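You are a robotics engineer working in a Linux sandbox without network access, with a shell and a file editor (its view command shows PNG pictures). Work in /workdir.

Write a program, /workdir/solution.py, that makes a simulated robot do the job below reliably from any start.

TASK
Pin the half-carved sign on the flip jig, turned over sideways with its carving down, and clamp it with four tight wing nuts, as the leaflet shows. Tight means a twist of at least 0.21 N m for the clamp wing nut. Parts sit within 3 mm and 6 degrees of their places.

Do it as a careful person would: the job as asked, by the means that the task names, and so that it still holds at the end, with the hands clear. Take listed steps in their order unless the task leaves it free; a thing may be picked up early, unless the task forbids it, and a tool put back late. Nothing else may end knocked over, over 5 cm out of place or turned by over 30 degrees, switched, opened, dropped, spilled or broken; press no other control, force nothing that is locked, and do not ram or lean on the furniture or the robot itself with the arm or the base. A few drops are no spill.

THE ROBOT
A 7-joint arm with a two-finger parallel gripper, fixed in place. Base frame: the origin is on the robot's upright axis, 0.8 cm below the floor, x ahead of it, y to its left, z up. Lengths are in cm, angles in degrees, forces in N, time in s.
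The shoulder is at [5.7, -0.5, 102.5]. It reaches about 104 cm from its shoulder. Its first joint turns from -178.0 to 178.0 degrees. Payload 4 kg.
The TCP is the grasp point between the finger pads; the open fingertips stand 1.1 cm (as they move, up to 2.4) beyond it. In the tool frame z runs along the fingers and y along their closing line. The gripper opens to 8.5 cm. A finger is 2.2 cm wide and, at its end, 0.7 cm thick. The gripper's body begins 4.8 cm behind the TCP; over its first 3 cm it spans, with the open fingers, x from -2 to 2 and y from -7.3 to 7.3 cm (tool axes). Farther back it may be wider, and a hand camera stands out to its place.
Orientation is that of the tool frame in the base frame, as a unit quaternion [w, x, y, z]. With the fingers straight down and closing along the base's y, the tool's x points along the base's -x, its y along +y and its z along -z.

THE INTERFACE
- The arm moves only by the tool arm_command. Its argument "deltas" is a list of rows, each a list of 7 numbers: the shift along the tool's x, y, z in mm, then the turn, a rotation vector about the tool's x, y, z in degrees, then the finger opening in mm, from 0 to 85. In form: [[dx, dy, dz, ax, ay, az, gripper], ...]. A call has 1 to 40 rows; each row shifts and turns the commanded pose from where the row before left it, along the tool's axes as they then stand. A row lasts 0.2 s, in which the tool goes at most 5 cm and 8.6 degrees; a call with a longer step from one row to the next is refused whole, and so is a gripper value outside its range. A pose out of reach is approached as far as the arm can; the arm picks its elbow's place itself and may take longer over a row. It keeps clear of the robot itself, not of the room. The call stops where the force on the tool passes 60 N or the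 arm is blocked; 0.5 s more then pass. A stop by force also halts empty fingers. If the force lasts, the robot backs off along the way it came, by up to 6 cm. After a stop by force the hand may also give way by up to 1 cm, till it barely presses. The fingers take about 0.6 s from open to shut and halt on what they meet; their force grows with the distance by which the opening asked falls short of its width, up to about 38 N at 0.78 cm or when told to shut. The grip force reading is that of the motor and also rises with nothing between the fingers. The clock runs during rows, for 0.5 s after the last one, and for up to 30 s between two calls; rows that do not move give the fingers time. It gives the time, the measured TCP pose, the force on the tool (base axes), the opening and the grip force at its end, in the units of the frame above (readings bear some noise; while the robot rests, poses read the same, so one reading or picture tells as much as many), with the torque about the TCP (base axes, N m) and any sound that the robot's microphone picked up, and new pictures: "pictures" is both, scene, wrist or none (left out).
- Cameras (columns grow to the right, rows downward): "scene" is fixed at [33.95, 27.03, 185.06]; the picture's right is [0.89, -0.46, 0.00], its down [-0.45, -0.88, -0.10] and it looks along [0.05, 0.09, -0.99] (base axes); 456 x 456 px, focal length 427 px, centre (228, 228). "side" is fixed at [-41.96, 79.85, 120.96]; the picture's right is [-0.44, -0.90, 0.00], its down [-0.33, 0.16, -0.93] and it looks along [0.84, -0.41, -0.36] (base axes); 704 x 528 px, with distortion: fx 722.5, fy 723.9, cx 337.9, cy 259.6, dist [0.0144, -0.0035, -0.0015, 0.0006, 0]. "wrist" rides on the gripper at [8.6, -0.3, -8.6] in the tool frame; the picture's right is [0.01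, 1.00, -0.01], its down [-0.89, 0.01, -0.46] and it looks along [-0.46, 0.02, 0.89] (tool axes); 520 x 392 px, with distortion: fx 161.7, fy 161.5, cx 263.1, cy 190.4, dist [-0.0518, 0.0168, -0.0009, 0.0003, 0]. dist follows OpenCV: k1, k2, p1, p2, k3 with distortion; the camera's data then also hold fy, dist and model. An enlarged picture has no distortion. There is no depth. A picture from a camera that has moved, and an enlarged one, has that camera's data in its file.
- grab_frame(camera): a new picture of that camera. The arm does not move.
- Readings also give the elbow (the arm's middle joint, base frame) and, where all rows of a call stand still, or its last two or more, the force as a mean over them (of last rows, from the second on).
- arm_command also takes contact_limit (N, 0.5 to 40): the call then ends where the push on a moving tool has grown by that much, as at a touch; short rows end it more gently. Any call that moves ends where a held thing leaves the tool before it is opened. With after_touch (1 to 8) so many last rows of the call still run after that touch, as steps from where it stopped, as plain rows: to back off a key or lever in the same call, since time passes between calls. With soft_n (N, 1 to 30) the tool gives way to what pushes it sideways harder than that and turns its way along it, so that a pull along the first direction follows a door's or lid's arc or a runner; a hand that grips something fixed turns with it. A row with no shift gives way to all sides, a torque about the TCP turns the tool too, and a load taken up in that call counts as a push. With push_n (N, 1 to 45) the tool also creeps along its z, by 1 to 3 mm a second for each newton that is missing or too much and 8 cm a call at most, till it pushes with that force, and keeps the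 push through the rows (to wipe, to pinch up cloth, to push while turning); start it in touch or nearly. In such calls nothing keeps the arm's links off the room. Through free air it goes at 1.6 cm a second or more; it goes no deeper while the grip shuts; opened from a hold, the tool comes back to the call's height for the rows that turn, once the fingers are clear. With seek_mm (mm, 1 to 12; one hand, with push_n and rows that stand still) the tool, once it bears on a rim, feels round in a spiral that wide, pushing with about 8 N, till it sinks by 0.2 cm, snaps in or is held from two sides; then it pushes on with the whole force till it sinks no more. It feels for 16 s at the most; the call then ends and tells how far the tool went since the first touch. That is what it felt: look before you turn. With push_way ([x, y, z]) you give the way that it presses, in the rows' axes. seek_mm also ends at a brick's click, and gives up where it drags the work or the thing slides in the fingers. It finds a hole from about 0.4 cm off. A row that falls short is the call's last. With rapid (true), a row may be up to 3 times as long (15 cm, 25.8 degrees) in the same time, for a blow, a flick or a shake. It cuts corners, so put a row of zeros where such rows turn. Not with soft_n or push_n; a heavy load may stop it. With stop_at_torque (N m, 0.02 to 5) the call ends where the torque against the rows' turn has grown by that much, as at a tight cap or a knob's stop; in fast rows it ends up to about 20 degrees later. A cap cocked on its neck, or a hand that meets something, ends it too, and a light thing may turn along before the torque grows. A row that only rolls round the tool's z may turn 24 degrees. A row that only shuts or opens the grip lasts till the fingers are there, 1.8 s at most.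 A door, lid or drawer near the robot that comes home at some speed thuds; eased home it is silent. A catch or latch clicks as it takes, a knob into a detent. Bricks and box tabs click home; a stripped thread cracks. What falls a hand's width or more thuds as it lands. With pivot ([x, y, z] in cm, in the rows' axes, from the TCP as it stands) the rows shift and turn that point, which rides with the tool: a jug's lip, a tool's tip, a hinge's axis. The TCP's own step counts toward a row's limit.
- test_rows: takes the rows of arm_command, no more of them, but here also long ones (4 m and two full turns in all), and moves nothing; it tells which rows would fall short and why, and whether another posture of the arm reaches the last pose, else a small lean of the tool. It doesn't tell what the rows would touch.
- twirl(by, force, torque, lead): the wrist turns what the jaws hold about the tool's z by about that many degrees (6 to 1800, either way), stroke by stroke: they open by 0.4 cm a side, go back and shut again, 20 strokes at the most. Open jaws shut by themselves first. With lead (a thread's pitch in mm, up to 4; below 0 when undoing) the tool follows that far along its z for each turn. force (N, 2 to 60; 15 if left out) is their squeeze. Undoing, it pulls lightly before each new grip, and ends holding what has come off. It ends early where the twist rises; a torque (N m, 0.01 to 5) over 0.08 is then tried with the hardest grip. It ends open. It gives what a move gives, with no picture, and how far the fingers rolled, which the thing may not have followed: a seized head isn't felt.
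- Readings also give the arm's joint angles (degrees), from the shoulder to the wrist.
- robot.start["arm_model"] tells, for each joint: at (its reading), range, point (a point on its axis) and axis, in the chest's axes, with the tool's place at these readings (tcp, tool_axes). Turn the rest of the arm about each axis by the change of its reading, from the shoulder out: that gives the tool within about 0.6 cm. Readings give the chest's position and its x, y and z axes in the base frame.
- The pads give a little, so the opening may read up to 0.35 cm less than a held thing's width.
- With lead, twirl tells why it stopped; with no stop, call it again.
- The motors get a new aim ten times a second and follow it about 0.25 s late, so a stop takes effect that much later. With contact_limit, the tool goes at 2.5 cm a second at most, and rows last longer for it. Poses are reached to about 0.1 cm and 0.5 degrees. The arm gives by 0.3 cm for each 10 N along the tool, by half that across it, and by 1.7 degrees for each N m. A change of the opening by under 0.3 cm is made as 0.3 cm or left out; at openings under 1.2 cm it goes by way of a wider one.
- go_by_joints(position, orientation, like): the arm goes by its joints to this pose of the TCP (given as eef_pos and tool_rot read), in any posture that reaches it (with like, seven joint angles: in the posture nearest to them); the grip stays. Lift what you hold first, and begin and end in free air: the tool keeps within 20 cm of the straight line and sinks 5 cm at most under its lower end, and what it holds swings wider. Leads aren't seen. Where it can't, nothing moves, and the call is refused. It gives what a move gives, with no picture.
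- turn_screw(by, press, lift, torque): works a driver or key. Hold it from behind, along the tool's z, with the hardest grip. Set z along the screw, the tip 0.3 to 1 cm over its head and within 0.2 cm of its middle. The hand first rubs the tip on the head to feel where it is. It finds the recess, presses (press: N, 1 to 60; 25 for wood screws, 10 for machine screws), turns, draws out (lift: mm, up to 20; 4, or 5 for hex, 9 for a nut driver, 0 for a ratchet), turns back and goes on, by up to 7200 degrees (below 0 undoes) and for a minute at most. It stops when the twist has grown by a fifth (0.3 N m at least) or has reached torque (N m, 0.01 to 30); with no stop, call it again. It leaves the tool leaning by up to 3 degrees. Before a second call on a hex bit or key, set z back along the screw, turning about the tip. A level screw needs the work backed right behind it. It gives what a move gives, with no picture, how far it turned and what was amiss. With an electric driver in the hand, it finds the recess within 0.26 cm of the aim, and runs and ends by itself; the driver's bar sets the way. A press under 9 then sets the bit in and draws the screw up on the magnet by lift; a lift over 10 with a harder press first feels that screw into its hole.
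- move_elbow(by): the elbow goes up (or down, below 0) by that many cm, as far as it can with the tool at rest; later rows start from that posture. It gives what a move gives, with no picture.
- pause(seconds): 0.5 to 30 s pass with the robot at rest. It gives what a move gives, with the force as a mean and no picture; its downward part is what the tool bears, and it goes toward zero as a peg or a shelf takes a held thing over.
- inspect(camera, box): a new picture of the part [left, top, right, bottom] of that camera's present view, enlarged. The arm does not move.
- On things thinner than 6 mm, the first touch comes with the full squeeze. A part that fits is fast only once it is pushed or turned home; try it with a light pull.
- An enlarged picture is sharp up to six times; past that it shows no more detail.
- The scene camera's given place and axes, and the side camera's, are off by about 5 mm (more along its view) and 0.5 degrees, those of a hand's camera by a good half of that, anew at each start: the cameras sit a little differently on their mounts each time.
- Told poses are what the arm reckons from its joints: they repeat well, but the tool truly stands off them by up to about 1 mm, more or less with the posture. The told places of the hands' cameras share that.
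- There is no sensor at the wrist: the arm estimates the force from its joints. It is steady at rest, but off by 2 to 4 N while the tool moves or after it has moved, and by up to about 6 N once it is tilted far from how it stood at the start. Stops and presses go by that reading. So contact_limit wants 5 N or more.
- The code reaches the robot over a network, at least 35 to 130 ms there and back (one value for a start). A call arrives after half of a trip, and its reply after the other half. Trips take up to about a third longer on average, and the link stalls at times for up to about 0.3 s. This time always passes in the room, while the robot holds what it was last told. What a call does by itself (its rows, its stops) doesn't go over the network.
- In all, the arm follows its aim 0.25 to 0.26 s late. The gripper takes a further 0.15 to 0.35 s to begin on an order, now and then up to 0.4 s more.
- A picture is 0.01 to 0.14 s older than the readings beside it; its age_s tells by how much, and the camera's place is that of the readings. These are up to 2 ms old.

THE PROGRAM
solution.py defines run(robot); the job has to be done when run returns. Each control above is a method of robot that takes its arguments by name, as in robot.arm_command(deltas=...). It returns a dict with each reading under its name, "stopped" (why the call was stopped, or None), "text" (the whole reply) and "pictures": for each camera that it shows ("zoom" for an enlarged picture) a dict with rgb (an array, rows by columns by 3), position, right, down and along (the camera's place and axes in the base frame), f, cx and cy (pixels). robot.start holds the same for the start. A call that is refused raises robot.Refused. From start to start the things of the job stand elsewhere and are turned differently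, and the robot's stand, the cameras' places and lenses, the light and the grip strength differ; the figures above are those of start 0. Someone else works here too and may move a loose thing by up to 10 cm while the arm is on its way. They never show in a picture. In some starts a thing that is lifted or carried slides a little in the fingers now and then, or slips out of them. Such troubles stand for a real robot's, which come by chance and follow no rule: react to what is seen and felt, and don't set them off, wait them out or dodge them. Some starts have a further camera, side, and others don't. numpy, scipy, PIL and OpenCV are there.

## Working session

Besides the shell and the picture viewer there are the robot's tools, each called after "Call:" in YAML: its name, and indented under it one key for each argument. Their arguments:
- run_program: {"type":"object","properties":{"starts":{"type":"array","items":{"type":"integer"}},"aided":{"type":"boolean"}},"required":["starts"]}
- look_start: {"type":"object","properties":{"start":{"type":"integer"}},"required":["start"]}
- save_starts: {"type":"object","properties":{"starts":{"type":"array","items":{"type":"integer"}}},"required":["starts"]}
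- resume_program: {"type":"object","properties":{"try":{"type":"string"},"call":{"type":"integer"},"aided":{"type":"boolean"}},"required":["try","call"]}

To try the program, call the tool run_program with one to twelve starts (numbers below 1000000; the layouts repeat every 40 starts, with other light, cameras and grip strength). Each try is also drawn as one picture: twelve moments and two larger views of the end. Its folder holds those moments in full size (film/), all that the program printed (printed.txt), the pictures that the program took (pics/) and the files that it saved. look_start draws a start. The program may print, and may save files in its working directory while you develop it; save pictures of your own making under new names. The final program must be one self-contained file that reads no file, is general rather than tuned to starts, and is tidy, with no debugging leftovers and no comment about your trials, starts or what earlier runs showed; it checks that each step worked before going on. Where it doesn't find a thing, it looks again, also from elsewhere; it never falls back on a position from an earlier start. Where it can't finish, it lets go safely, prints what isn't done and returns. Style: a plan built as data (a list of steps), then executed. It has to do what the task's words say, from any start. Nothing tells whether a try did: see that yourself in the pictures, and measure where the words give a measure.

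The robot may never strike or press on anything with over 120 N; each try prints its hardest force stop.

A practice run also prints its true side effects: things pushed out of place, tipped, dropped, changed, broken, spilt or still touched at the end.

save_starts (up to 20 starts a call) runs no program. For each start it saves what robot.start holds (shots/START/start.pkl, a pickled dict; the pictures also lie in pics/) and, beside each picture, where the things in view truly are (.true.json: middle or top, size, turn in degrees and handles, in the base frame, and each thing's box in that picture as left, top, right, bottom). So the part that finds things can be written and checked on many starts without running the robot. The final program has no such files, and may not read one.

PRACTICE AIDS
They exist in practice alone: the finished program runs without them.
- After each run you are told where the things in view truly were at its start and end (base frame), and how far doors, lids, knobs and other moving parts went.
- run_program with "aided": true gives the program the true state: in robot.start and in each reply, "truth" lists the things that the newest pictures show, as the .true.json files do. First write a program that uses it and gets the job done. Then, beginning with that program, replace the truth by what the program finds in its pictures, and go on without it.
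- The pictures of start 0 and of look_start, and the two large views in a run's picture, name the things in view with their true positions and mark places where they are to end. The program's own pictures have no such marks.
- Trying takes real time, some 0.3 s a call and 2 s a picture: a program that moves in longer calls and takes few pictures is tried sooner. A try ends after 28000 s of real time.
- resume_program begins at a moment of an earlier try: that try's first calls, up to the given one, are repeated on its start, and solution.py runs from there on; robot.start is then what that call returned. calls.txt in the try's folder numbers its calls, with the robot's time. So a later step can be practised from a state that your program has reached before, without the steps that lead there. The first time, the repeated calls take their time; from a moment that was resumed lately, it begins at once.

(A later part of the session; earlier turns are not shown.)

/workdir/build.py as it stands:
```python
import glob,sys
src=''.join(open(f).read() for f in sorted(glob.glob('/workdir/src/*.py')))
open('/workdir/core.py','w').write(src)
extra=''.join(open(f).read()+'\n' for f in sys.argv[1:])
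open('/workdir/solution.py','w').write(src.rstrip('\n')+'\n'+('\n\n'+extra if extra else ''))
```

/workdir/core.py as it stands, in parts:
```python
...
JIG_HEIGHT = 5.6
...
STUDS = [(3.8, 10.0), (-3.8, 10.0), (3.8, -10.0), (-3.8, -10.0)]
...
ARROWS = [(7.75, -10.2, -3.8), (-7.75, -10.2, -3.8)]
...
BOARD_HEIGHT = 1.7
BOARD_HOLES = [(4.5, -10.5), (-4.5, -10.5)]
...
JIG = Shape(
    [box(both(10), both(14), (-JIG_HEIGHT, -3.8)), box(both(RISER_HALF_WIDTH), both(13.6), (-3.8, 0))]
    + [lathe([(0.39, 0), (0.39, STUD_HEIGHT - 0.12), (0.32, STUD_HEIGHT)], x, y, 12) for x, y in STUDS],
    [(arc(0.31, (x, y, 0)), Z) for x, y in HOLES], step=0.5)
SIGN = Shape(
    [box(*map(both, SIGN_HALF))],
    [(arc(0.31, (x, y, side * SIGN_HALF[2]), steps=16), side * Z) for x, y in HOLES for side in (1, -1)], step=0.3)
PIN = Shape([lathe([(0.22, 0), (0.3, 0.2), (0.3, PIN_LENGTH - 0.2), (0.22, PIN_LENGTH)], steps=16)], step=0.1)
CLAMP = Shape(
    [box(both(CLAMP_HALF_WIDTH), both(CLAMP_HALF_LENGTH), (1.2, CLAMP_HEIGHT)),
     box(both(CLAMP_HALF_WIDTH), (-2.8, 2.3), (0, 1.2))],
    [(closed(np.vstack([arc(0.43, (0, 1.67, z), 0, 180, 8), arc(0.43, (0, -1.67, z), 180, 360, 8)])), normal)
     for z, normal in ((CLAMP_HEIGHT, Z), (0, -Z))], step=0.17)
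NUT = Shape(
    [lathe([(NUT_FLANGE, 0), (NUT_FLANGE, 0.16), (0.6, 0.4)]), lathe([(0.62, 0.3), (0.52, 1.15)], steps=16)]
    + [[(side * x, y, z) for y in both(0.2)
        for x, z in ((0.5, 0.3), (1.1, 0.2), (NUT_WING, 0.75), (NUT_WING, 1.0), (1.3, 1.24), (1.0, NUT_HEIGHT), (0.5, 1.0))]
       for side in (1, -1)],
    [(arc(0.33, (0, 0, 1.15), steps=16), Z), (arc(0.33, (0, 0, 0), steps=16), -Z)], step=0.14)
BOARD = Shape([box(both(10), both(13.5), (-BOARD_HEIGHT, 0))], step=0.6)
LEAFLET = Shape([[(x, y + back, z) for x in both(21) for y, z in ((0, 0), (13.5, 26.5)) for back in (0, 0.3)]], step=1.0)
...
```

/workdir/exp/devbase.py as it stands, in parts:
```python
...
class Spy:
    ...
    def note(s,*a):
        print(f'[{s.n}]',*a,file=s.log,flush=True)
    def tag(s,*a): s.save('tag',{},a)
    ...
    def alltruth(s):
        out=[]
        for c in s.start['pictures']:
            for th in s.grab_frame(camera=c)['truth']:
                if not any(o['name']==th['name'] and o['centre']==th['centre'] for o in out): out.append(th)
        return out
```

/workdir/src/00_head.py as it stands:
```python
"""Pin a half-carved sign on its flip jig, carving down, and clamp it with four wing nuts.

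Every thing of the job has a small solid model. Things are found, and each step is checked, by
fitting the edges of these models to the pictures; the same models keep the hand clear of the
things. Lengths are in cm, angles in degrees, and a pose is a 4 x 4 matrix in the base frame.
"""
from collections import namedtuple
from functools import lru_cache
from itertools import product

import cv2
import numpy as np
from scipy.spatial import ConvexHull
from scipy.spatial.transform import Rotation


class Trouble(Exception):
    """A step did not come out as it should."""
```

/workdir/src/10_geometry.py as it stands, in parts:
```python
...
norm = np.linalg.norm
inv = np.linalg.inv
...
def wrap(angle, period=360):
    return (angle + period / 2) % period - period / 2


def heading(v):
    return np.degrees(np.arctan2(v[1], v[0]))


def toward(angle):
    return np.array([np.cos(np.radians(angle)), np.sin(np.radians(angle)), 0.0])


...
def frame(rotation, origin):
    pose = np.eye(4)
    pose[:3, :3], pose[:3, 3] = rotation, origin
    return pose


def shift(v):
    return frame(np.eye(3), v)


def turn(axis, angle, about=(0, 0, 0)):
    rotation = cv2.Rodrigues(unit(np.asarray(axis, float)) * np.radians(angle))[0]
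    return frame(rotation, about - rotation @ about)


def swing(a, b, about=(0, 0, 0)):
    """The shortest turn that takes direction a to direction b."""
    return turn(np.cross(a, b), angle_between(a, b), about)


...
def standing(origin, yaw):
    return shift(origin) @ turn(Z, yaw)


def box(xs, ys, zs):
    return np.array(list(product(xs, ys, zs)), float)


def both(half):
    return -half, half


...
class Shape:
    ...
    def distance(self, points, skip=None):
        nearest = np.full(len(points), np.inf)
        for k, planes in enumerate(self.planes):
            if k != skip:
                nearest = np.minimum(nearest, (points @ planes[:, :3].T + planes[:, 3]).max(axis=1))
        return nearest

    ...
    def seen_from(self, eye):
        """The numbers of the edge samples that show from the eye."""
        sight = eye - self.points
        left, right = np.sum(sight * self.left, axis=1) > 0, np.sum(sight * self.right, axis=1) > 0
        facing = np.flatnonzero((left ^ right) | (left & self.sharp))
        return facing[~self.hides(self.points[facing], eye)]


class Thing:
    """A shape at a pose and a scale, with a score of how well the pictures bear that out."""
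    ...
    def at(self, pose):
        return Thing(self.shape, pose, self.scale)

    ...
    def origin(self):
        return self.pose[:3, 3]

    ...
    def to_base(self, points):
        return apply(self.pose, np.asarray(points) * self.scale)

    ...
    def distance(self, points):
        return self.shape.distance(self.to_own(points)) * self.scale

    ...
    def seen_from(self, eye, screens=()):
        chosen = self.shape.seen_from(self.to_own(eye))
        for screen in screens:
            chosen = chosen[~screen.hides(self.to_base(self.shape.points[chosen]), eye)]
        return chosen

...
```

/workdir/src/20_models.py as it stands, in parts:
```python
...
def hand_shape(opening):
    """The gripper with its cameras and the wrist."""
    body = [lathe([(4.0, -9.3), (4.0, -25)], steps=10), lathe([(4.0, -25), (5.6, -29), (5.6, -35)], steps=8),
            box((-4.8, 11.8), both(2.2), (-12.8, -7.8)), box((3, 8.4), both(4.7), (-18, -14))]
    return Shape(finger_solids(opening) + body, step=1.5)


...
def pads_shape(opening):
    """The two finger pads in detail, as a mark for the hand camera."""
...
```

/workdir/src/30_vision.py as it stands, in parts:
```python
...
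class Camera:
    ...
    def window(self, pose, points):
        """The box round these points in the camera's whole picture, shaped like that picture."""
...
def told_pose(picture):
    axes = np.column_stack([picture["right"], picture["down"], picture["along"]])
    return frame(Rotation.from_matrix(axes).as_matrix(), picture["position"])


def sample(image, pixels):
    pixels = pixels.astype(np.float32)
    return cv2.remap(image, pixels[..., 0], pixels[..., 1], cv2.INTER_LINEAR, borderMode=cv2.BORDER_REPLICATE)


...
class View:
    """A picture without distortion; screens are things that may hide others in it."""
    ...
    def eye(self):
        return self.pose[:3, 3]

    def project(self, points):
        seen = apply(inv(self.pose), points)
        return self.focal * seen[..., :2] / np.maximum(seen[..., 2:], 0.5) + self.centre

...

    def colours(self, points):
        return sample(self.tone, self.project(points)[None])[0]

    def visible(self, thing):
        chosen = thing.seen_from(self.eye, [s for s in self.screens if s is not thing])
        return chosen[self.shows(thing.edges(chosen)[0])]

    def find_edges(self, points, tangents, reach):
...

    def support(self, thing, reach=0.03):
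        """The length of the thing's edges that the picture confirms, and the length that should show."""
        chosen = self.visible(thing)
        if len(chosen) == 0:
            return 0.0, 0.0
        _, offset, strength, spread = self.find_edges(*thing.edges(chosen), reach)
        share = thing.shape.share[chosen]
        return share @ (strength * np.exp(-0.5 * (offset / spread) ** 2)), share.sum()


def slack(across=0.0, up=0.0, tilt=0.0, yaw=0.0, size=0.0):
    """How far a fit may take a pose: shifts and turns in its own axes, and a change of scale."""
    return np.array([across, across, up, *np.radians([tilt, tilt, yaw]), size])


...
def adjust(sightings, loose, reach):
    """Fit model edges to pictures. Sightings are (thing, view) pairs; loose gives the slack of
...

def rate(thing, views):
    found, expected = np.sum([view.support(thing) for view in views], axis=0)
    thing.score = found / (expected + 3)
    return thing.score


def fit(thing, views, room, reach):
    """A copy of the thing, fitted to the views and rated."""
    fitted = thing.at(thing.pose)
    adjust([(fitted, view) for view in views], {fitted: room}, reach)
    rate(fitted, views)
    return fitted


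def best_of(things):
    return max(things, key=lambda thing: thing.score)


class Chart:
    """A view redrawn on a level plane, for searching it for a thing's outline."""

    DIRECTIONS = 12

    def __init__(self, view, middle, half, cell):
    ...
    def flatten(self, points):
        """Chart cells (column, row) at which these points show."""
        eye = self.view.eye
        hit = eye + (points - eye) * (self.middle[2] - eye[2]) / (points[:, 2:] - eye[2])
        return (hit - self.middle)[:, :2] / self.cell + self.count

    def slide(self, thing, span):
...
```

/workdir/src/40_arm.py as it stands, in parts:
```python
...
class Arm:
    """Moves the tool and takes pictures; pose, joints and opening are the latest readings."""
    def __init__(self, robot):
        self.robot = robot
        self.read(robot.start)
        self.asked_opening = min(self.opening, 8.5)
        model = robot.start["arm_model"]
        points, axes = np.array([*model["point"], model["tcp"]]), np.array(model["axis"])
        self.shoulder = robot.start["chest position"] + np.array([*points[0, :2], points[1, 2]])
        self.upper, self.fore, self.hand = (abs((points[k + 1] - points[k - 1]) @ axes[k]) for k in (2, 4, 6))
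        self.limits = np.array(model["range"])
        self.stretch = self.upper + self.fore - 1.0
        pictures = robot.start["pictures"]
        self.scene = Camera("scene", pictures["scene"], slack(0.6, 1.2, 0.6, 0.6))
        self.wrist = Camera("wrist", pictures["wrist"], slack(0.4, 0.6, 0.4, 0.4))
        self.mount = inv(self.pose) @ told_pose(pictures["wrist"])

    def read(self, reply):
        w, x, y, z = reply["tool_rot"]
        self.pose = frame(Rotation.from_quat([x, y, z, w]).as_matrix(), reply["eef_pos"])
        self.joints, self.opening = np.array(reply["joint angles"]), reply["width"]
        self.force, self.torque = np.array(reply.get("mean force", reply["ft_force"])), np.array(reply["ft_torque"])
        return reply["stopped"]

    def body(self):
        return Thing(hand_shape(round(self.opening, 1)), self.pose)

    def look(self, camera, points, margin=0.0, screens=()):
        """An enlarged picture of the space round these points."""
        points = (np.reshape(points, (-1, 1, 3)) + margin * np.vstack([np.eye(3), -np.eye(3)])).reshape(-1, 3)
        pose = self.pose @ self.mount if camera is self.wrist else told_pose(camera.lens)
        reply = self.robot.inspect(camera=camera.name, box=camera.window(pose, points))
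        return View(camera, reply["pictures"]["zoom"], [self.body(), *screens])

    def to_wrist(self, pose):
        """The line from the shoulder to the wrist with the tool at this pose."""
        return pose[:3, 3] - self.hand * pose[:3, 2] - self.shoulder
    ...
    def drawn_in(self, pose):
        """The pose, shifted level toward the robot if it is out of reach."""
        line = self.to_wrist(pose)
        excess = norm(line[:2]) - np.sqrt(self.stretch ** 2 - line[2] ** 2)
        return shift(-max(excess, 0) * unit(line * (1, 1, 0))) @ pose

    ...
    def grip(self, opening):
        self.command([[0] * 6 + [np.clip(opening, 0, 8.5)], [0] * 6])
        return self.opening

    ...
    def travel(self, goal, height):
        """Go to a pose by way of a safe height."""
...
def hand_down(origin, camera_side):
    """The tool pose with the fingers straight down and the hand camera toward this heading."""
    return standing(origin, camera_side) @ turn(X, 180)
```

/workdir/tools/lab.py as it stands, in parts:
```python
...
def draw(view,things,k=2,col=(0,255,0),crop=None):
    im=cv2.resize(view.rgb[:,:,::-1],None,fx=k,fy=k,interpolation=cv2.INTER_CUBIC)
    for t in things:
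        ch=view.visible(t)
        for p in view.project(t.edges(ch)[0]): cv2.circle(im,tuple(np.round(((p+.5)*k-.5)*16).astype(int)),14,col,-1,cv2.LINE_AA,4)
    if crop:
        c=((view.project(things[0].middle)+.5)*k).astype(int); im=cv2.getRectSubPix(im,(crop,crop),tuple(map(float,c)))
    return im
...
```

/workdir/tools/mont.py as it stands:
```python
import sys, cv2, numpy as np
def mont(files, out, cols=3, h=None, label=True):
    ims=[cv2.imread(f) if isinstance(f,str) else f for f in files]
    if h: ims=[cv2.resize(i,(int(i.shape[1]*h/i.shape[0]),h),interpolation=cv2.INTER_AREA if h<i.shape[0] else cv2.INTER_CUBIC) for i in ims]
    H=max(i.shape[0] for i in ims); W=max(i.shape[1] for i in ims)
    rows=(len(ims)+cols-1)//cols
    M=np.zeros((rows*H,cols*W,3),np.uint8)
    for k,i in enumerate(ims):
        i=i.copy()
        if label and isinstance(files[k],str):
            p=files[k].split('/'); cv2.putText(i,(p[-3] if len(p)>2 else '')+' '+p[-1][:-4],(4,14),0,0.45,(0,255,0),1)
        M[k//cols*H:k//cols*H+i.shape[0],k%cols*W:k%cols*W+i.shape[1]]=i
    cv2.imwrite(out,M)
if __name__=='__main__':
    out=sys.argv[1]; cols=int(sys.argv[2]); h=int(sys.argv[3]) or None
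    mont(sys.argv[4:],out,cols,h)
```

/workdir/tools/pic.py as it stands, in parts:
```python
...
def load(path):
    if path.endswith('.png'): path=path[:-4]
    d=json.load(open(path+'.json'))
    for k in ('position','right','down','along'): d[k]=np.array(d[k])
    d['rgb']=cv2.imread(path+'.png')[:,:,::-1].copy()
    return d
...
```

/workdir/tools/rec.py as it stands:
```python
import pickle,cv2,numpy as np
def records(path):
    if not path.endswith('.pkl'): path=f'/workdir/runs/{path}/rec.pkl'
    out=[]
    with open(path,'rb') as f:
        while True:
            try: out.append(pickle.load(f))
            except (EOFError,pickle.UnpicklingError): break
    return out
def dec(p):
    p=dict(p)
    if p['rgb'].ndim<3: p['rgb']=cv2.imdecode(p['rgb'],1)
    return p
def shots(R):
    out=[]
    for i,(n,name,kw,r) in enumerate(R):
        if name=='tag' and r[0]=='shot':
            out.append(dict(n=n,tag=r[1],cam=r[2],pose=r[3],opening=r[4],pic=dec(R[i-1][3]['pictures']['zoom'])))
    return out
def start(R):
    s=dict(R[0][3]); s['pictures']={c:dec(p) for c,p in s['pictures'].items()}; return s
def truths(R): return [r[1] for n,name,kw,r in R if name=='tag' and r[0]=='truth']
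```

```bash
cd /workdir && python3 - <<'EOF'
p='src/30_vision.py'; s=open(p).read()
s=s.replace('''    def colours(self, points):
        return sample(self.tone, self.project(points)[None])[0]
''','''    def colours(self, points):
        return sample(self.tone, self.project(points)[None])[0]

    def at_height(self, points, height):
        """Where the lines of sight through these points pass that height."""
        return self.eye + (points - self.eye) * (height - self.eye[2]) / (points[..., 2:] - self.eye[2])
''')
s=s.replace('''        chosen = thing.seen_from(self.eye, [s for s in self.screens if s is not thing])
''','''        chosen = thing.seen_from(self.eye, self.screens)
''')
s=s.replace('''    def support(self, thing, reach=0.03):
        """The length of the thing's edges that the picture confirms, and the length that should show."""
        chosen = self.visible(thing)
''','''    def support(self, thing, reach=0.04, only=None):
        """The length of the thing's edges that the picture confirms, and the length that should show."""
        chosen = self.visible(thing)
        chosen = chosen if only is None else chosen[only[chosen]]
''')
s=s.replace('''def rate(thing, views):
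    found, expected = np.sum([view.support(thing) for view in views], axis=0)
    thing.score = found / (expected + 3)
    return thing.score
''','''def rate(thing, views, only=None):
    """The share of the thing's visible edges, or of only some of them, that the views confirm."""
    found, expected = np.sum([view.support(thing, only=only) for view in views], axis=0)
    return found / (expected + 3)
''')
s=s.replace('''    rate(fitted, views)
    return fitted
''','''    fitted.score = rate(fitted, views)
    return fitted
''')
s=s.replace('''def best_of(things):
    return max(things, key=lambda thing: thing.score)
''','''def best_of(things):
    return max(things, key=lambda thing: thing.score)


def fit_around(thing, views, room, span):
    """Like fit, for a thing that may be up to span from its place."""
    offsets = [0 * Z] + [0.65 * span * toward(angle) for angle in range(0, 360, 60)]
    return best_of(fit(thing.at(shift(offset) @ thing.pose), views, room, 0.45 * span) for offset in offsets)
''')
s=s.replace('''        eye = self.view.eye
        hit = eye + (points - eye) * (self.middle[2] - eye[2]) / (points[:, 2:] - eye[2])
        return (hit - self.middle)[:, :2] / self.cell + self.count
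''','''        return (self.view.at_height(points, self.middle[2]) - self.middle)[:, :2] / self.cell + self.count

    def clear_of(self, things):
        """The cells that show something other than these things."""
        clear = self.shown.astype(np.uint8)
        for thing in things:
            outline = cv2.convexHull(self.flatten(thing.corners).round().astype(np.int32))
            cv2.polylines(cv2.fillConvexPoly(clear, outline, 0), [outline], True, 0, 2)
        return clear.astype(bool)

    def peaks(self, values, blur, apart, floor=0.0):
        """The places where the values peak, highest first."""
        values = cv2.GaussianBlur(values.astype(np.float32), (0, 0), blur / self.cell)
        while values.max() > floor:
            u, v = cv2.minMaxLoc(values)[3]
            cv2.circle(values, (u, v), round(apart / self.cell), 0, -1)
            yield self.points[v, u]
''')
open(p,'w').write(s.rstrip('\n')+'\n\n\n')
p='src/40_arm.py'; s=open(p).read()
s=s.replace('''    def body(self):
        return Thing(hand_shape(round(self.opening, 1)), self.pose)

    def look(self, camera, points, margin=0.0, screens=()):
        """An enlarged picture of the space round these points."""
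        points = (np.reshape(points, (-1, 1, 3)) + margin * np.vstack([np.eye(3), -np.eye(3)])).reshape(-1, 3)
        pose = self.pose @ self.mount if camera is self.wrist else told_pose(camera.lens)
        reply = self.robot.inspect(camera=camera.name, box=camera.window(pose, points))
        return View(camera, reply["pictures"]["zoom"], [self.body(), *screens])
''','''    def look(self, camera, points, margin=0.0, screens=()):
        """An enlarged picture of the space round these points."""
        on_hand = camera is self.wrist
        pose = self.pose @ self.mount if on_hand else told_pose(camera.lens)
        points = np.reshape(points, (-1, 1, 3)) + box(both(margin), both(margin), [0]) @ pose[:3, :3].T
        reply = self.robot.inspect(camera=camera.name, box=camera.window(pose, points.reshape(-1, 3)))
        hand = Thing((fingers_shape if on_hand else hand_shape)(round(self.opening, 1)), self.pose)
        return View(camera, reply["pictures"]["zoom"], [hand, *screens])
''')
open(p,'w').write(s.rstrip('\n')+'\n\n\n')
p='src/00_head.py'; s=open(p).read()
s=s.replace('import product','import islice, product'); open(p,'w').write(s)
EOF
cat > src/50_bench.py <<'EOF'
# ---------------------------------------------------------------- finding things

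SURE = {JIG: 0.6, BOARD: 0.55, SIGN: 0.6, LEAFLET: 0.45, CLAMP: 0.6, NUT: 0.45, PIN: 0.45}

USUAL_LIES = {
    CLAMP: [turn(Z, yaw) for yaw in range(0, 360, 8)],
    NUT: [turn(Z, yaw) for yaw in range(0, 180, 15)],
    PIN: [turn(Z, yaw) @ turn(X, 90) for yaw in range(0, 180, 6)]}
ODD_LIES = {
    CLAMP: [turn(Z, yaw) @ turn(X, pitch) @ turn(Y, roll) for yaw in range(0, 360, 8) for pitch, roll in
            ((0, 90), (0, -90), (0, 180), (22, 0), (-22, 0), (0, 40), (0, -40), (0, 135), (0, -135))],
    NUT: [turn(Z, yaw) @ turn(X, tilt) @ turn(Z, spin) for spin in range(0, 180, 30)
          for tilt in (30, 60, 85, 120, 152, 180) for yaw in range(0, 360 if tilt < 180 else 30, 15)],
    PIN: []}


class Bench:
    """What is known of the things on the bench.

    Loose parts lie about, fitted ones are on the jig, and the held one has its pose in the tool frame.
    """

    def __init__(self, arm):
        self.arm = arm
        self.level, self.scale = arm.foot, None
        self.jig = self.board = self.leaflet = self.sign = self.stand = self.held = None
        self.loose, self.fitted = [], {}

    @property
    def safe_height(self):
        return self.level + 16.5

    def things(self, but=None):
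        known = [self.jig, self.board, self.leaflet, self.stand, self.sign, *self.loose, *self.fitted.values()]
        return [thing for thing in known if thing and thing is not but]

    def ground(self, spot):
        """The height of what a part would lie on at this spot."""
        column = np.array([(*spot[:2], self.level + z) for z in np.arange(0, 8, 0.04)])
        carriers = [thing for thing in self.things() if thing.shape in (JIG, BOARD, SIGN)]
        return max(column[carrier.distance(column) < 0.02, 2].max(initial=self.level) for carrier in carriers)

    def lying(self, shape, attitude, spot, ground):
        """A part in this attitude, with its middle over the spot, that rests on the ground."""
        part = Thing(shape, attitude, self.scale)
        return part.at(shift([*(spot - part.middle)[:2], ground - part.corners[:, 2].min()]) @ attitude)

    def clearance(self, body, but=None, enough=2.0):
        """The distance of a body from the bench top and the things on it."""
        points = body.to_base(np.vstack([body.shape.points, body.shape.corners]))
        least = min(enough, points[:, 2].min() - self.level)
        for thing in self.things(but):
            near = points[norm(points - thing.middle, axis=1) < thing.radius + enough + 2]
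            if len(near) and least > -0.5:
                corners = thing.corners
                least = min(least, thing.distance(near).min(), body.distance(corners[::len(corners) // 30 + 1]).min())
        return least

    def charts(self):
        """Charts of the bench: by the scene camera with the arm aside, then by the hand camera."""
        arm = self.arm
        for camera, azimuth, radius in ((arm.scene, -55, 31), (arm.wrist, 10, 52), (arm.wrist, 40, 50),
                                        (arm.wrist, 70, 52)):
            place = np.array([*(arm.shoulder + radius * toward(azimuth))[:2], self.level + 28])
            arm.travel(hand_down(place, azimuth), place[2] - 2)
            view = arm.look(camera, place - 28 * Z, 500)
            middle = view.at_height(view.eye + view.pose[:3, 2], self.level)
            yield Chart(view, middle, 80 if camera is arm.scene else 45, 0.4)

    def search(self, name, finder, *arguments):
        for chart in self.charts():
            found = finder(chart, *arguments)
            if found:
                return found
        raise Trouble(f"{name} is not to be seen")

    def find_wooden(self, chart, shape, heights, known, attitudes=(np.eye(4),)):
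        """A wooden thing, wherever the chart shows warm colours apart from the known things."""
        view, clear = chart.view, chart.clear_of(known)
        scales, size = ([self.scale], 0.0) if self.scale else ([0.94, 1.0, 1.06], 0.03)
        warmth = np.maximum(chart.tone[..., 0] - chart.tone[..., 2] + 0.5, 0) * clear
        guesses = [Thing(shape, standing(view.at_height(spot, self.level + height), yaw) @ attitude, scale)
                   for spot in islice(chart.peaks(warmth, 4, 12), 5) for yaw in range(0, 180, 5)
                   for height, scale, attitude in product(heights, scales, attitudes)]
        room = slack(1, 0 if size else 0.5, 0, 3, size)
        found = [fit(guess, [view], room, 0.6) for guess in chart.search(guesses, 8, 10)
                 if all(norm((guess.origin - other.middle)[:2]) > 12 for other in known)]
        if not found:
            return None
        rough = best_of(found)
        close = self.arm.look(view.camera, rough.corners, 2)
        best = best_of(fit_around(rough.at(rough.pose @ turn(Z, yaw) @ attitude), [close], room, 1)
                       for yaw in (0, 90, 180, 270) for attitude in attitudes)
        if shape is JIG:
            best = max((best, best.at(best.pose @ turn(Z, 180))), key=lambda jig: redness(close, jig.to_base(ARROWS)))
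        return best if rate(best, [close]) > SURE[shape] else None

    def find_leaflet(self, chart):
        """The leaflet on its easel, by its busy print and its outline."""
        green = chart.tone[..., 1]
        print_work = np.abs(green - cv2.GaussianBlur(green, (0, 0), 2)) * chart.clear_of([self.jig])
        spots = [chart.view.at_height(spot, self.level + LEAFLET.middle[2])
                 for spot in islice(chart.peaks(print_work, 8, 20), 3)]
        guesses = [Thing(LEAFLET, standing(spot, heading(spot) - 90 + yaw) @ shift(-LEAFLET.middle))
                   for spot in spots for yaw in range(-45, 46, 3)]
        best = best_of(fit(guess, [chart.view], slack(1, 1, 0, 3), 0.6) for guess in chart.search(guesses, 14, 6))
        return best if best.score > SURE[LEAFLET] else None

    def calibrate(self):
        """Measure the jig's size and height and the true poses of both cameras, all against each other."""
        arm, wrist, jig = self.arm, self.arm.wrist, self.jig
        from_above = arm.look(arm.scene, jig.corners, 2)
        azimuth = heading(jig.origin - arm.shoulder)
        arm.grip(5.0)
        sightings = []
        for roll, out, aside, up in ((0, -2, 0, 17), (-80, 2, 3, 10), (0, 3, 0, 9), (80, -7, -3, 10)):
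            place = jig.origin + out * toward(azimuth) + aside * toward(azimuth + 90) + up * Z
            arm.travel(arm.drawn_in(hand_down(place, azimuth + roll)), place[2])
            view = arm.look(wrist, jig.to_base(box(both(7), both(12), (0, 3))), 1)
            if not sightings:
                jig = fit_around(jig, [view], slack(1, 2, 0, 2), 2)
            sightings.append((jig, view))
            if roll == 0:
                pads = Thing(pads_shape(arm.asked_opening + 0.025), arm.pose)
                of_pads = arm.look(wrist, pads.corners, 0.7)
                of_pads.screens = []

        def try_fix(offset):
            wrist.fix = shift(offset)
            adjust([(pads, of_pads)], {wrist: wrist.doubt}, 0.25)
            return rate(pads, [of_pads]), wrist.fix

        wrist.fix = max(map(try_fix, product((-0.45, 0, 0.45), repeat=3)), key=lambda result: result[0])[1]
        views = [view for _, view in sightings]
        room = slack(1, 1, 0.1, 2, 0.03)
        jig = fit_around(jig, views, room, 1)
        for reach in (0.4, 0.2):
            adjust([(jig, view) for view in views] + [(pads, of_pads)], {jig: room, wrist: wrist.doubt}, reach)
        if min(rate(jig, [view]) for view in views) < SURE[JIG]:
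            raise Trouble("the hand camera's pictures of the jig don't agree")
        self.jig, self.scale = jig.at(swing(jig.pose[:3, 2], Z, jig.origin) @ jig.pose), jig.scale
        self.level = jig.origin[2] - JIG_HEIGHT * jig.scale
        seen = fit_around(self.jig, [from_above], slack(2, 2, 0.3, 2), 3)
        arm.scene.fix = inv(from_above.told) @ self.jig.pose @ inv(seen.pose) @ from_above.pose

    def recognise(self, views, spot, shapes, span):
        """The small part that shows best near a spot, however it lies."""
        chart = Chart(views[0], spot, span + 6, 0.1)
        grounds = {self.ground(spot + 1.5 * toward(angle)) for angle in range(0, 360, 90)}
        found = []
        for lies in (USUAL_LIES, ODD_LIES):
            for shape in shapes:
                guesses = [self.lying(shape, attitude, views[0].at_height(spot, ground + 1), ground)
                           for attitude in lies[shape] for ground in grounds]
                found += [fit(guess, views, slack(0.5, 0.5, 8, 10), 0.25)
                          for guess in chart.search(guesses, span, 4 if lies is USUAL_LIES else 14)]
            best = best_of(found)
            if best.score > SURE[best.shape] + 0.15:
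                break
        return best if best.score > SURE[best.shape] else None

    def find_bright_parts(self, chart):
        """Clamps and nuts, by the bright spots that they make in the chart."""
        bright = chart.tone.min(axis=2)
        way = chart.points - self.arm.shoulder
        within = (np.abs(norm(way[..., :2], axis=2) - 64) < 34) & (way[..., 1] > -0.45 * way[..., 0])
        clear = within & chart.clear_of([thing for thing in self.things() if thing.shape in (LEAFLET, CLAMP, NUT)])
        usual = np.median(bright[clear & (norm(chart.points - self.board.origin, axis=2) < 35)])
        around = cv2.morphologyEx(bright, cv2.MORPH_OPEN, np.ones((15, 15)))
        parts = []
        for spot in islice(chart.peaks(np.clip(bright - np.maximum(around, usual), 0, 0.5) * clear, 0.8, 2, 0.05), 24):
            spot = chart.view.at_height(spot, self.ground(spot) + 1)
            if len(parts) + sum(thing.shape in (CLAMP, NUT) for thing in self.things()) == 2 * len(STUDS):
                break
            if all(part.distance(spot[None])[0] > 0.7 for part in parts):
                part = self.recognise([self.arm.look(chart.view.camera, spot, 6.5, self.things())], spot, (CLAMP, NUT), 2.5)
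                if part and all(norm(part.middle - other.middle) > 1.5 for other in parts + self.things()):
                    parts.append(part)
        return parts

    def find_standing_pins(self, chart):
        """The pins that stand in the holes of the clamp board."""
        pins = []
        for (x, y), end in product(BOARD_HOLES, (1, -1)):
            pin = Thing(PIN, self.board.place((x, end * y, -BOARD_HOLE_DEPTH)), self.scale)
            view = self.arm.look(chart.view.camera, pin.middle, 3, self.things())
            pins.append(fit_around(pin, [view], slack(0.5, 0, 1), 0.6))
        return [pin for pin in pins if pin.score > SURE[PIN]]


def redness(view, points):
    colours = view.colours(points)
    return (colours[:, 0] - 2 * colours[:, 1] + colours[:, 2]).max()


def survey(bench):
    """Find the jig, measure the cameras on it, and find the boards beside it."""
    bench.jig = bench.search("the jig", bench.find_wooden, JIG, [JIG_HEIGHT], [])
    bench.calibrate()
    bench.board = bench.search("the clamp board", bench.find_wooden, BOARD, [BOARD_HEIGHT * bench.scale], [bench.jig])
    bench.leaflet = bench.search("the leaflet", bench.find_leaflet)
    bench.sign = bench.search("the sign", bench.find_wooden, SIGN, [6.3], [bench.jig, bench.board, bench.leaflet])


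EOF
python3 - <<'EOF'
import pickle
st=pickle.load(open('/workdir/shots/0/start.pkl','rb')); print(st['arm_model']['point'], st['chest position'])
EOF
cat > exp/t_survey.py <<'EOF'
NAMES={JIG:'flip jig',SIGN:'half-carved sign',BOARD:'clamp board',CLAMP:'toe clamp',NUT:'clamp wing nut',PIN:'dowel pin',LEAFLET:'leaflet'}
def versus(t,T):
    c=[x for x in T if x['name']==NAMES.get(t.shape)]
    s=f"{NAMES.get(t.shape)} sc={t.score:.2f} m={t.middle.round(2)} yaw={heading(t.pose[:3,0]):.1f} tilt={t.tilt:.1f}"
    if c:
        x=min(c,key=lambda x:norm(t.middle-x['centre'])); s+=f" ERR {(t.middle-x['centre']).round(2)} yaw {wrap(heading(t.pose[:3,0])-x['yaw']):.1f} truetilt {x['tilt']}"
    return s
def run(robot):
    r=Spy(robot); a=Arm(r); b=Bench(a)
    survey(b); T=r.alltruth(); r.tag('truth',T)
    r.note('# scale',b.scale,[t['size'][1]/28 for t in T if t['name']=='flip jig'],b.level,[t['foot_top_z'][0] for t in T if t['name']=='flip jig'])
    ch=next(b.charts()); n=r.n
    b.loose=b.find_bright_parts(ch); r.note('# looks',r.n-n); b.loose+=b.find_standing_pins(ch)
    for t in b.things(): r.note('#',versus(t,T))
EOF
sed -i 's/        self.upper, self.fore, self.hand = /        self.foot = self.shoulder[2] - 28.5\n&/' src/40_arm.py
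python3 build.py exp/devbase.py exp/t_survey.py
```

```text
[[6.0, 0.0, -12.84], [5.73, -0.46, 0.0], [12.08, -4.97, 19.55], [18.4, -8.44, 39.33], [34.91, 4.29, 39.91], [43.47, 10.52, 40.09], [43.46, 10.53, 23.35]] [-0.0, -0.0, 102.48]
```

Call:
run_program:
  starts: [7,44,13,50]
  aided: true

```text
start 7: the program ran to its end; ended at 44 s after 43 calls; force stops 0; side effects: none; picture: runs/009_start7/film.png
truly, at the start (base frame, cm): flip jig middle [50.3, 28.3, 77.4], turned -46.0 degrees; half-carved sign middle [46.6, 56.6, 79.7], turned -55.0 degrees; dowel pin middle [57.0, 1.3, 75.8], turned 165.0 degrees; dowel pin middle [61.2, -6.0, 75.8], turned 125.0 degrees; toe clamp middle [69.3, 10.1, 75.9], turned -33.0 degrees; toe clamp middle [71.1, 1.2, 75.9], turned -109.0 degrees; toe clamp middle [84.3, 5.2, 74.3], turned 20.0 degrees; toe clamp middle [76.6, 5.0, 75.9], turned 78.0 degrees; clamp wing nut middle [58.5, -10.3, 74.0], turned -112.0 degrees; clamp wing nut middle [53.4, 4.2, 75.6], turned -127.0 degrees; clamp wing nut middle [68.7, -8.7, 74.7], turned 71.0 degrees; clamp wing nut middle [80.5, -7.8, 74.0], turned 65.0 degrees; clamp board middle [67.7, 2.6, 74.2], turned -60.0 degrees
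truly, at the end (base frame, cm): flip jig middle [50.3, 28.3, 77.4], turned -46.0 degrees; half-carved sign middle [46.6, 56.6, 79.7], turned -55.0 degrees; dowel pin middle [57.0, 1.3, 75.8], turned 165.0 degrees; dowel pin middle [61.2, -6.0, 75.8], turned 125.0 degrees; toe clamp middle [69.3, 10.1, 75.9], turned -33.0 degrees; toe clamp middle [71.1, 1.2, 75.9], turned -109.0 degrees; toe clamp middle [84.3, 5.2, 74.3], turned 20.0 degrees; toe clamp middle [76.6, 5.0, 75.9], turned 78.0 degrees; clamp wing nut middle [58.5, -10.3, 74.0], turned -112.0 degrees; clamp wing nut middle [53.4, 4.2, 75.6], turned -127.0 degrees; clamp wing nut middle [68.7, -8.7, 74.7], turned 71.0 degrees; clamp wing nut middle [80.5, -7.8, 74.0], turned 65.0 degrees

start 44: the program ran to its end; ended at 44 s after 44 calls; force stops 0; side effects: none; picture: runs/009_start44/film.png
truly, at the start (base frame, cm): flip jig middle [41.4, 38.4, 79.4], turned -54.0 degrees; half-carved sign middle [26.0, 65.4, 81.0], turned -152.0 degrees; dowel pin middle [46.5, 15.9, 77.6], turned -35.0 degrees; dowel pin middle [52.0, 7.9, 77.6], turned 18.0 degrees; toe clamp middle [50.9, 30.4, 76.5], turned 136.0 degrees; toe clamp middle [63.4, 14.0, 77.8], turned -72.0 degrees; toe clamp middle [76.8, 23.0, 76.2], turned 71.0 degrees; toe clamp middle [72.3, 17.6, 77.8], turned -17.0 degrees; clamp wing nut middle [43.6, 22.4, 76.4], turned -147.0 degrees; clamp wing nut middle [63.9, 25.4, 77.5], turned -85.0 degrees; clamp wing nut middle [67.7, 22.8, 77.5], turned 10.0 degrees; clamp wing nut middle [53.5, 3.5, 77.5], turned 62.0 degrees; clamp board middle [58.6, 18.3, 75.8], turned -56.0 degrees
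truly, at the end (base frame, cm): flip jig middle [41.4, 38.4, 79.4], turned -54.0 degrees; half-carved sign middle [26.0, 65.4, 81.0], turned -152.0 degrees; dowel pin middle [46.5, 15.9, 77.6], turned -35.0 degrees; dowel pin middle [52.0, 7.9, 77.6], turned 18.0 degrees; toe clamp middle [50.9, 30.4, 76.5], turned 136.0 degrees; toe clamp middle [63.4, 14.0, 77.8], turned -72.0 degrees; toe clamp middle [76.8, 23.0, 76.2], turned 71.0 degrees; toe clamp middle [72.3, 17.6, 77.8], turned -17.0 degrees; clamp wing nut middle [43.6, 22.4, 76.4], turned -147.0 degrees; clamp wing nut middle [63.9, 25.4, 77.5], turned -85.0 degrees; clamp wing nut middle [67.7, 22.8, 77.5], turned 10.0 degrees; clamp wing nut middle [53.5, 3.5, 77.5], turned 62.0 degrees

start 13: the program ran to its end; ended at 57 s after 55 calls; force stops 0; side effects: none; picture: runs/009_start13/film.png
truly, at the start (base frame, cm): flip jig middle [35.6, 36.2, 77.4], turned -44.0 degrees; half-carved sign middle [25.1, 58.6, 79.4], turned 12.0 degrees; dowel pin middle [43.7, 19.2, 75.7], turned -58.0 degrees; dowel pin middle [49.7, 12.4, 75.7], turned -10.0 degrees; toe clamp middle [53.0, 30.6, 75.9], turned -134.0 degrees; toe clamp middle [60.6, 23.4, 75.9], turned 34.0 degrees; toe clamp middle [75.0, 26.5, 74.1], turned 50.0 degrees; toe clamp middle [69.7, 15.1, 74.1], turned 82.0 degrees; clamp wing nut middle [43.4, 22.4, 75.5], turned -13.0 degrees; clamp wing nut middle [50.4, 27.2, 75.5], turned 102.0 degrees; clamp wing nut middle [55.5, 11.0, 75.5], turned -98.0 degrees; clamp wing nut middle [66.1, 26.5, 75.5], turned 72.0 degrees; clamp board middle [54.6, 22.8, 74.0], turned -48.0 degrees; leaflet middle [64.7, 56.5, 86.4], turned -63.0 degrees
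truly, at the end (base frame, cm): flip jig middle [35.6, 36.2, 77.4], turned -44.0 degrees; half-carved sign middle [25.1, 58.6, 79.4], turned 12.0 degrees; dowel pin middle [43.7, 19.2, 75.7], turned -58.0 degrees; dowel pin middle [49.7, 12.4, 75.7], turned -10.0 degrees; toe clamp middle [53.0, 30.6, 75.9], turned -134.0 degrees; toe clamp middle [60.6, 23.4, 75.9], turned 34.0 degrees; toe clamp middle [75.0, 26.5, 74.1], turned 50.0 degrees; toe clamp middle [69.7, 15.1, 74.1], turned 82.0 degrees; clamp wing nut middle [43.4, 22.4, 75.5], turned -13.0 degrees; clamp wing nut middle [50.4, 27.2, 75.5], turned 102.0 degrees; clamp wing nut middle [55.5, 11.0, 75.5], turned -98.0 degrees; clamp wing nut middle [66.1, 26.5, 75.5], turned 72.0 degrees

start 50: the program ran to its end; ended at 43 s after 47 calls; force stops 0; side effects: none; picture: runs/009_start50/film.png
truly, at the start (base frame, cm): flip jig middle [38.1, 41.7, 77.9], turned -39.0 degrees; half-carved sign middle [8.3, 55.2, 79.7], turned -176.0 degrees; dowel pin middle [48.0, 22.4, 76.2], turned 127.0 degrees; dowel pin middle [55.4, 16.9, 76.2], turned -10.0 degrees; toe clamp middle [56.8, 24.0, 76.3], turned 151.0 degrees; toe clamp middle [69.6, 26.5, 76.3], turned 50.0 degrees; toe clamp middle [64.9, 36.7, 76.3], turned 138.0 degrees; toe clamp middle [68.8, 17.0, 74.6], turned 54.0 degrees; clamp wing nut middle [44.2, 20.2, 75.0], turned -174.0 degrees; clamp wing nut middle [49.8, 19.9, 76.0], turned 3.0 degrees; clamp wing nut middle [74.7, 27.5, 74.3], turned -140.0 degrees; clamp wing nut middle [60.3, 11.7, 74.3], turned 92.0 degrees; batten board middle [10.5, 54.8, 76.3], turned -56.0 degrees
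truly, at the end (base frame, cm): flip jig middle [38.1, 41.7, 77.9], turned -39.0 degrees; half-carved sign middle [8.3, 55.2, 79.7], turned -176.0 degrees; dowel pin middle [48.0, 22.4, 76.2], turned 127.0 degrees; dowel pin middle [55.4, 16.9, 76.2], turned -10.0 degrees; toe clamp middle [56.8, 24.0, 76.3], turned 151.0 degrees; toe clamp middle [69.6, 26.5, 76.3], turned 50.0 degrees; toe clamp middle [64.9, 36.7, 76.3], turned 138.0 degrees; toe clamp middle [68.8, 17.0, 74.6], turned 54.0 degrees; clamp wing nut middle [44.2, 20.2, 75.0], turned -174.0 degrees; clamp wing nut middle [49.8, 19.9, 76.0], turned 3.0 degrees; clamp wing nut middle [74.7, 27.5, 74.3], turned -140.0 degrees; clamp wing nut middle [60.3, 11.7, 74.3], turned 92.0 degrees
```

```bash
cd /workdir && for s in 7 44 13 50; do echo == $s; grep '#' runs/009_start$s/log.txt | sed 's/ m=\[[^]]*\]//; s/^\[[0-9]*\] # //'; done
```

```text
== 7
scale 0.9421855783126861 [0.9428571428571428] 73.40629090503441 [73.4]
looks 8
flip jig sc=0.00 yaw=-45.7 tilt=0.0 ERR [ 0.02  0.05 -0.04] yaw 0.3 truetilt 0
clamp board sc=0.77 yaw=120.1 tilt=0.0
leaflet sc=0.89 yaw=-63.9 tilt=0.0
half-carved sign sc=0.95 yaw=-55.0 tilt=0.0 ERR [0.04 0.09 0.31] yaw -0.0 truetilt 0
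toe clamp sc=0.88 yaw=70.5 tilt=0.2 ERR [ 0.08 -0.04 -0.1 ] yaw 179.5 truetilt 0
toe clamp sc=0.90 yaw=146.4 tilt=0.6 ERR [ 0.06  0.07 -0.12] yaw 179.4 truetilt 0
toe clamp sc=0.92 yaw=-102.0 tilt=3.3 ERR [ 0.25  0.1  -0.53] yaw -180.0 truetilt 0
toe clamp sc=0.91 yaw=-161.2 tilt=1.9 ERR [ 0.2  -0.01 -0.47] yaw 178.8 truetilt 0
clamp wing nut sc=0.70 yaw=65.3 tilt=0.5 ERR [ 0.2  -0.02 -0.6 ] yaw 0.3 truetilt 0
clamp wing nut sc=0.89 yaw=60.0 tilt=3.6 ERR [ 0.31  0.1  -1.59] yaw -173.0 truetilt 0
clamp wing nut sc=0.63 yaw=73.0 tilt=58.7 ERR [-0.52  0.08  1.48] yaw 2.0 truetilt 60
clamp wing nut sc=0.71 yaw=67.8 tilt=4.9 ERR [ 0.06 -0.02 -0.41] yaw 179.8 truetilt 0
dowel pin sc=0.67 yaw=120.1 tilt=0.2 ERR [-0.02  0.01 -0.15] yaw -44.9 truetilt 0
dowel pin sc=0.70 yaw=120.1 tilt=0.2 ERR [ 0.03 -0.04 -0.15] yaw -4.9 truetilt 0
== 44
scale 1.0795125026901313 [1.0785714285714285] 74.84695783079766 [74.9]
looks 10
flip jig sc=0.00 yaw=-54.3 tilt=0.0 ERR [-0.1   0.02 -0.02] yaw -0.3 truetilt 0
clamp board sc=0.81 yaw=124.2 tilt=0.0
leaflet sc=0.91 yaw=-63.9 tilt=0.0
half-carved sign sc=0.87 yaw=-152.2 tilt=0.0 ERR [-0.03  0.    0.24] yaw -0.2 truetilt 0
toe clamp sc=0.79 yaw=-172.3 tilt=89.8 ERR [-0.01 -0.04 -0.24] yaw 51.7 truetilt 90
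clamp wing nut sc=0.68 yaw=94.4 tilt=1.4 ERR [ 0.17 -0.21 -0.56] yaw 179.4 truetilt 0
clamp wing nut sc=0.68 yaw=11.4 tilt=1.3 ERR [ 0.16 -0.14 -0.5 ] yaw 1.4 truetilt 0
toe clamp sc=0.91 yaw=107.6 tilt=0.2 ERR [ 0.03 -0.12 -0.28] yaw 179.6 truetilt 0
toe clamp sc=0.92 yaw=161.9 tilt=1.4 ERR [ 0.03 -0.12 -0.24] yaw 178.9 truetilt 0
toe clamp sc=0.96 yaw=-109.4 tilt=4.6 ERR [ 0.21 -0.18 -0.41] yaw 179.6 truetilt 5
clamp wing nut sc=0.77 yaw=-147.0 tilt=60.0 ERR [-0.08 -0.08  0.  ] yaw 0.0 truetilt 61
toe clamp sc=0.60 yaw=-140.8 tilt=91.8 ERR [-14.16 -17.51  -0.1 ] yaw 83.2 truetilt 90
dowel pin sc=0.78 yaw=124.2 tilt=0.2 ERR [-0.02 -0.08 -0.16] yaw 159.2 truetilt 0
dowel pin sc=0.82 yaw=124.2 tilt=0.2 ERR [-0.04 -0.15 -0.16] yaw 106.2 truetilt 0
== 13
scale 1.0058300862035876 [1.0071428571428571] 73.21987430168836 [73.2]
looks 20
flip jig sc=0.00 yaw=-44.1 tilt=0.0 ERR [0.01 0.02 0.04] yaw -0.1 truetilt 0
clamp board sc=0.83 yaw=131.5 tilt=0.0
leaflet sc=0.86 yaw=-63.2 tilt=0.0
half-carved sign sc=0.91 yaw=11.7 tilt=0.0 ERR [ 0.1  -0.08  0.27] yaw -0.3 truetilt 0
toe clamp sc=0.92 yaw=46.3 tilt=1.9 ERR [-0.04 -0.16 -0.46] yaw -179.7 truetilt 0
toe clamp sc=0.90 yaw=-130.5 tilt=0.3 ERR [0.07 0.01 0.05] yaw 179.5 truetilt 0
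toe clamp sc=0.83 yaw=-97.2 tilt=2.7 ERR [ 0.08 -0.09  0.  ] yaw -179.2 truetilt 0
toe clamp sc=0.90 yaw=-145.8 tilt=0.1 ERR [-0.01 -0.05  0.  ] yaw -179.8 truetilt 0
clamp wing nut sc=0.55 yaw=74.4 tilt=0.4 ERR [0.   0.07 0.32] yaw 2.4 truetilt 0
clamp wing nut sc=0.70 yaw=42.2 tilt=84.7 ERR [ 4.64  8.63 -0.87] yaw -59.8 truetilt 0
clamp wing nut sc=0.59 yaw=9.1 tilt=85.2 ERR [-16.95  31.29   6.25] yaw 22.1 truetilt 0
clamp wing nut sc=0.64 yaw=166.2 tilt=2.3 ERR [0.04 0.02 0.12] yaw 179.2 truetilt 0
dowel pin sc=0.75 yaw=131.5 tilt=0.1 ERR [0.03 0.   0.19] yaw -170.5 truetilt 0
dowel pin sc=0.56 yaw=131.5 tilt=2.8 ERR [15.44 13.88  0.18] yaw 141.5 truetilt 0
dowel pin sc=0.75 yaw=131.5 tilt=0.4 ERR [0.05 0.02 0.19] yaw 141.5 truetilt 0
== 50
scale 1.019896634942303 [1.0214285714285716] 73.6269354566642 [73.6]
looks 12
flip jig sc=0.00 yaw=-38.3 tilt=0.0 ERR [0.02 0.07 0.01] yaw 0.7 truetilt 0
clamp board sc=0.86 yaw=-36.5 tilt=0.0
leaflet sc=0.92 yaw=-42.4 tilt=0.0
half-carved sign sc=0.90 yaw=-176.0 tilt=0.0 ERR [-0.   -0.14  0.51] yaw 0.0 truetilt 0
toe clamp sc=0.90 yaw=-28.0 tilt=2.4 ERR [ 0.11  0.16 -0.12] yaw -179.0 truetilt 0
toe clamp sc=0.88 yaw=-41.8 tilt=0.7 ERR [-0.1   0.14  0.11] yaw -179.8 truetilt 0
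toe clamp sc=0.90 yaw=-129.4 tilt=0.3 ERR [ 0.05  0.21 -0.1 ] yaw -179.4 truetilt 0
toe clamp sc=0.90 yaw=-126.2 tilt=0.2 ERR [ 0.13  0.2  -0.22] yaw 179.8 truetilt 0
clamp wing nut sc=0.66 yaw=0.5 tilt=2.1 ERR [ 0.05  0.09 -0.23] yaw -2.5 truetilt 0
clamp wing nut sc=0.65 yaw=40.5 tilt=0.9 ERR [ 0.04  0.16 -0.18] yaw -179.5 truetilt 0
clamp wing nut sc=0.65 yaw=7.8 tilt=55.8 ERR [0.08 0.1  0.03] yaw -178.2 truetilt 58
dowel pin sc=0.72 yaw=-36.5 tilt=0.2 ERR [ 0.08  0.13 -0.21] yaw -26.5 truetilt 0
dowel pin sc=0.73 yaw=-36.5 tilt=0.4 ERR [ 0.11  0.12 -0.21] yaw -163.5 truetilt 0
```

```bash
cd /workdir && cat >> exp/devbase.py <<'EOF'
NAMES={JIG:'flip jig',SIGN:'half-carved sign',BOARD:'clamp board',CLAMP:'toe clamp',NUT:'clamp wing nut',PIN:'dowel pin',LEAFLET:'leaflet'}
def versus(t,T):
    c=[x for x in T or () if x['name']==NAMES.get(t.shape)]
    s=f"{NAMES.get(t.shape,'?').split()[-1]} sc={t.score:.2f} tilt={t.tilt:.1f}"
    if c:
        x=min(c,key=lambda x:norm(t.middle-x['centre'])); s+=f"/{x['tilt']} ERR {(t.middle-x['centre']).round(2)} {wrap(heading(t.pose[:3,0])-x['yaw']):.0f}"
    else: s+=f" m={t.middle.round(2)} yaw={heading(t.pose[:3,0]):.1f}"
    return s
EOF
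sed -i '1,7d' exp/t_survey.py
cat >> tools/lab.py <<'EOF'
_d=open('/workdir/exp/devbase.py').read(); exec(_d[_d.index('NAMES='):])
class Replay:
    """moves are replayed in order; inspects take the nearest recorded box before the next move"""
    class Refused(Exception): pass
    def __init__(s,name):
        s.R=[r for r in records(name)]; s.T=(truths(s.R) or [None])[0]; s.R=[r for r in s.R if r[1] not in('tag','grab_frame')]; s.start=rstart(s.R); s.i=1; s.n=0
    def inspect(s,camera,box):
        j=s.i; c=[]
        while j<len(s.R) and s.R[j][1] in('inspect','test_rows'):
            if s.R[j][2].get('camera')==camera: c.append(s.R[j])
            j+=1
        r=min(c,key=lambda r:np.abs(np.array(r[2]['box'])-box).sum()); s.n=r[0]
        return {'pictures':{'zoom':dec(r[3]['pictures']['zoom'])}}
    def __getattr__(s,name):
        def call(**kw):
            while s.R[s.i][1]!=name: s.i+=1
            r=s.R[s.i]; s.i+=1; s.n=r[0]
            if isinstance(r[3],str): raise s.Refused(r[3])
            return r[3]
        return call
_vi=View.__init__
def _vinit(s,c,p,*a): _vi(s,c,p,*a); s.rgb=p['rgb']
View.__init__=_vinit
EOF
cat > /tmp/t2.py <<'EOF'
exec(open('/workdir/tools/lab.py').read())
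ims=[]
for s in sys.argv[1:]:
    r=Replay(s); a=Arm(r); b=Bench(a); survey(b); ch=next(b.charts()); print(s)
    rc=b.recognise
    def rec(views,spot,*k):
        p=rc(views,spot,*k); d=min(norm((spot-t['centre'])[:2]) for t in r.T if 'clamp' in t['name'] and 'board' not in t['name'])
        bad=(p is None)==(d<2) or p and min(norm(p.middle-t['centre']) for t in r.T)>1
        if bad: ims.append(draw(views[0],[p] if p else [],k=.7)); print('  ',spot.round(0),round(d,1),p and versus(p,r.T))
        return p
    b.recognise=rec; t=time.time()
    b.loose=b.find_bright_parts(ch); print(round(time.time()-t,1),[NAMES[p.shape][-3:]+f'{p.score:.2f}' for p in b.loose+b.find_standing_pins(ch)])
    ims.append(draw(ch.view,b.loose,k=.7))
mont(ims,'view/a.png',5,None)
EOF
python3 /tmp/t2.py 009_start44 009_start13 009_start50
```

```text
009_start44
   [62. 13. 78.] 2.1 clamp sc=0.91 tilt=0.1/0 ERR [ 0.01 -0.11 -0.25] 180
   [74. 20. 78.] 2.4 clamp sc=0.92 tilt=1.3/0 ERR [ 0.03 -0.12 -0.24] 179
   [73. 14. 76.] 3.7 clamp sc=0.92 tilt=1.4/0 ERR [ 0.05 -0.13 -0.28] 179
   [39. 15. 76.] 8.6 clamp sc=0.61 tilt=91.8/90 ERR [-14.12 -17.56  -0.08] 48
6.1 ['amp0.79', 'nut0.67', 'nut0.69', 'amp0.91', 'amp0.92', 'amp0.96', 'nut0.77', 'amp0.61', 'pin0.78', 'pin0.82']
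009_start13
   [73. 27. 74.] 2.1 clamp sc=0.90 tilt=0.3/0 ERR [ 0.07 -0.01  0.06] 180
   [51. 32. 76.] 2.4 clamp sc=0.92 tilt=2.0/0 ERR [-0.05 -0.17 -0.47] -180
   [62. 21. 76.] 2.7 clamp sc=0.90 tilt=0.2/0 ERR [-0.01 -0.07 -0.  ] -180
   [72. 15. 74.] 2.7 clamp sc=0.83 tilt=3.4/0 ERR [ 0.1  -0.14 -0.06] -179
   [39. 13. 74.] 9.8 nut sc=0.48 tilt=66.9/0 ERR [ -6.36 -10.25  -0.84] -32
   [46.  9. 74.] 9.5 nut sc=0.51 tilt=0.1/0 ERR [-7.76  0.2  -1.64] -111
13.9 ['amp0.90', 'amp0.92', 'amp0.90', 'amp0.83', 'nut0.48', 'nut0.60', 'nut0.51', 'nut0.70', 'pin0.76', 'pin0.57', 'pin0.75']
009_start50
   [59. 26. 76.] 2.7 clamp sc=0.90 tilt=2.4/0 ERR [ 0.11  0.15 -0.12] -179
   [68. 28. 76.] 2.2 clamp sc=0.89 tilt=0.2/0 ERR [ 0.06  0.21 -0.1 ] -179
   [68. 19. 75.] 2.1 clamp sc=0.90 tilt=0.2/0 ERR [ 0.13  0.19 -0.22] 180
   [68. 39. 75.] 3.5 clamp sc=0.90 tilt=2.2/0 ERR [ 0.44  0.18 -1.04] -179
   [73. 25. 75.] 2.6 clamp sc=0.90 tilt=1.1/0 ERR [ 0.46  0.16 -0.93] -180
   [52. 56. 75.] 23.2 nut sc=0.61 tilt=112.4/0 ERR [-20.23  30.86   0.8 ] -50
4.0 ['amp0.90', 'amp0.87', 'amp0.89', 'amp0.90', 'nut0.68', 'nut0.65', 'nut0.61', 'nut0.65', 'pin0.73', 'pin0.72']
```

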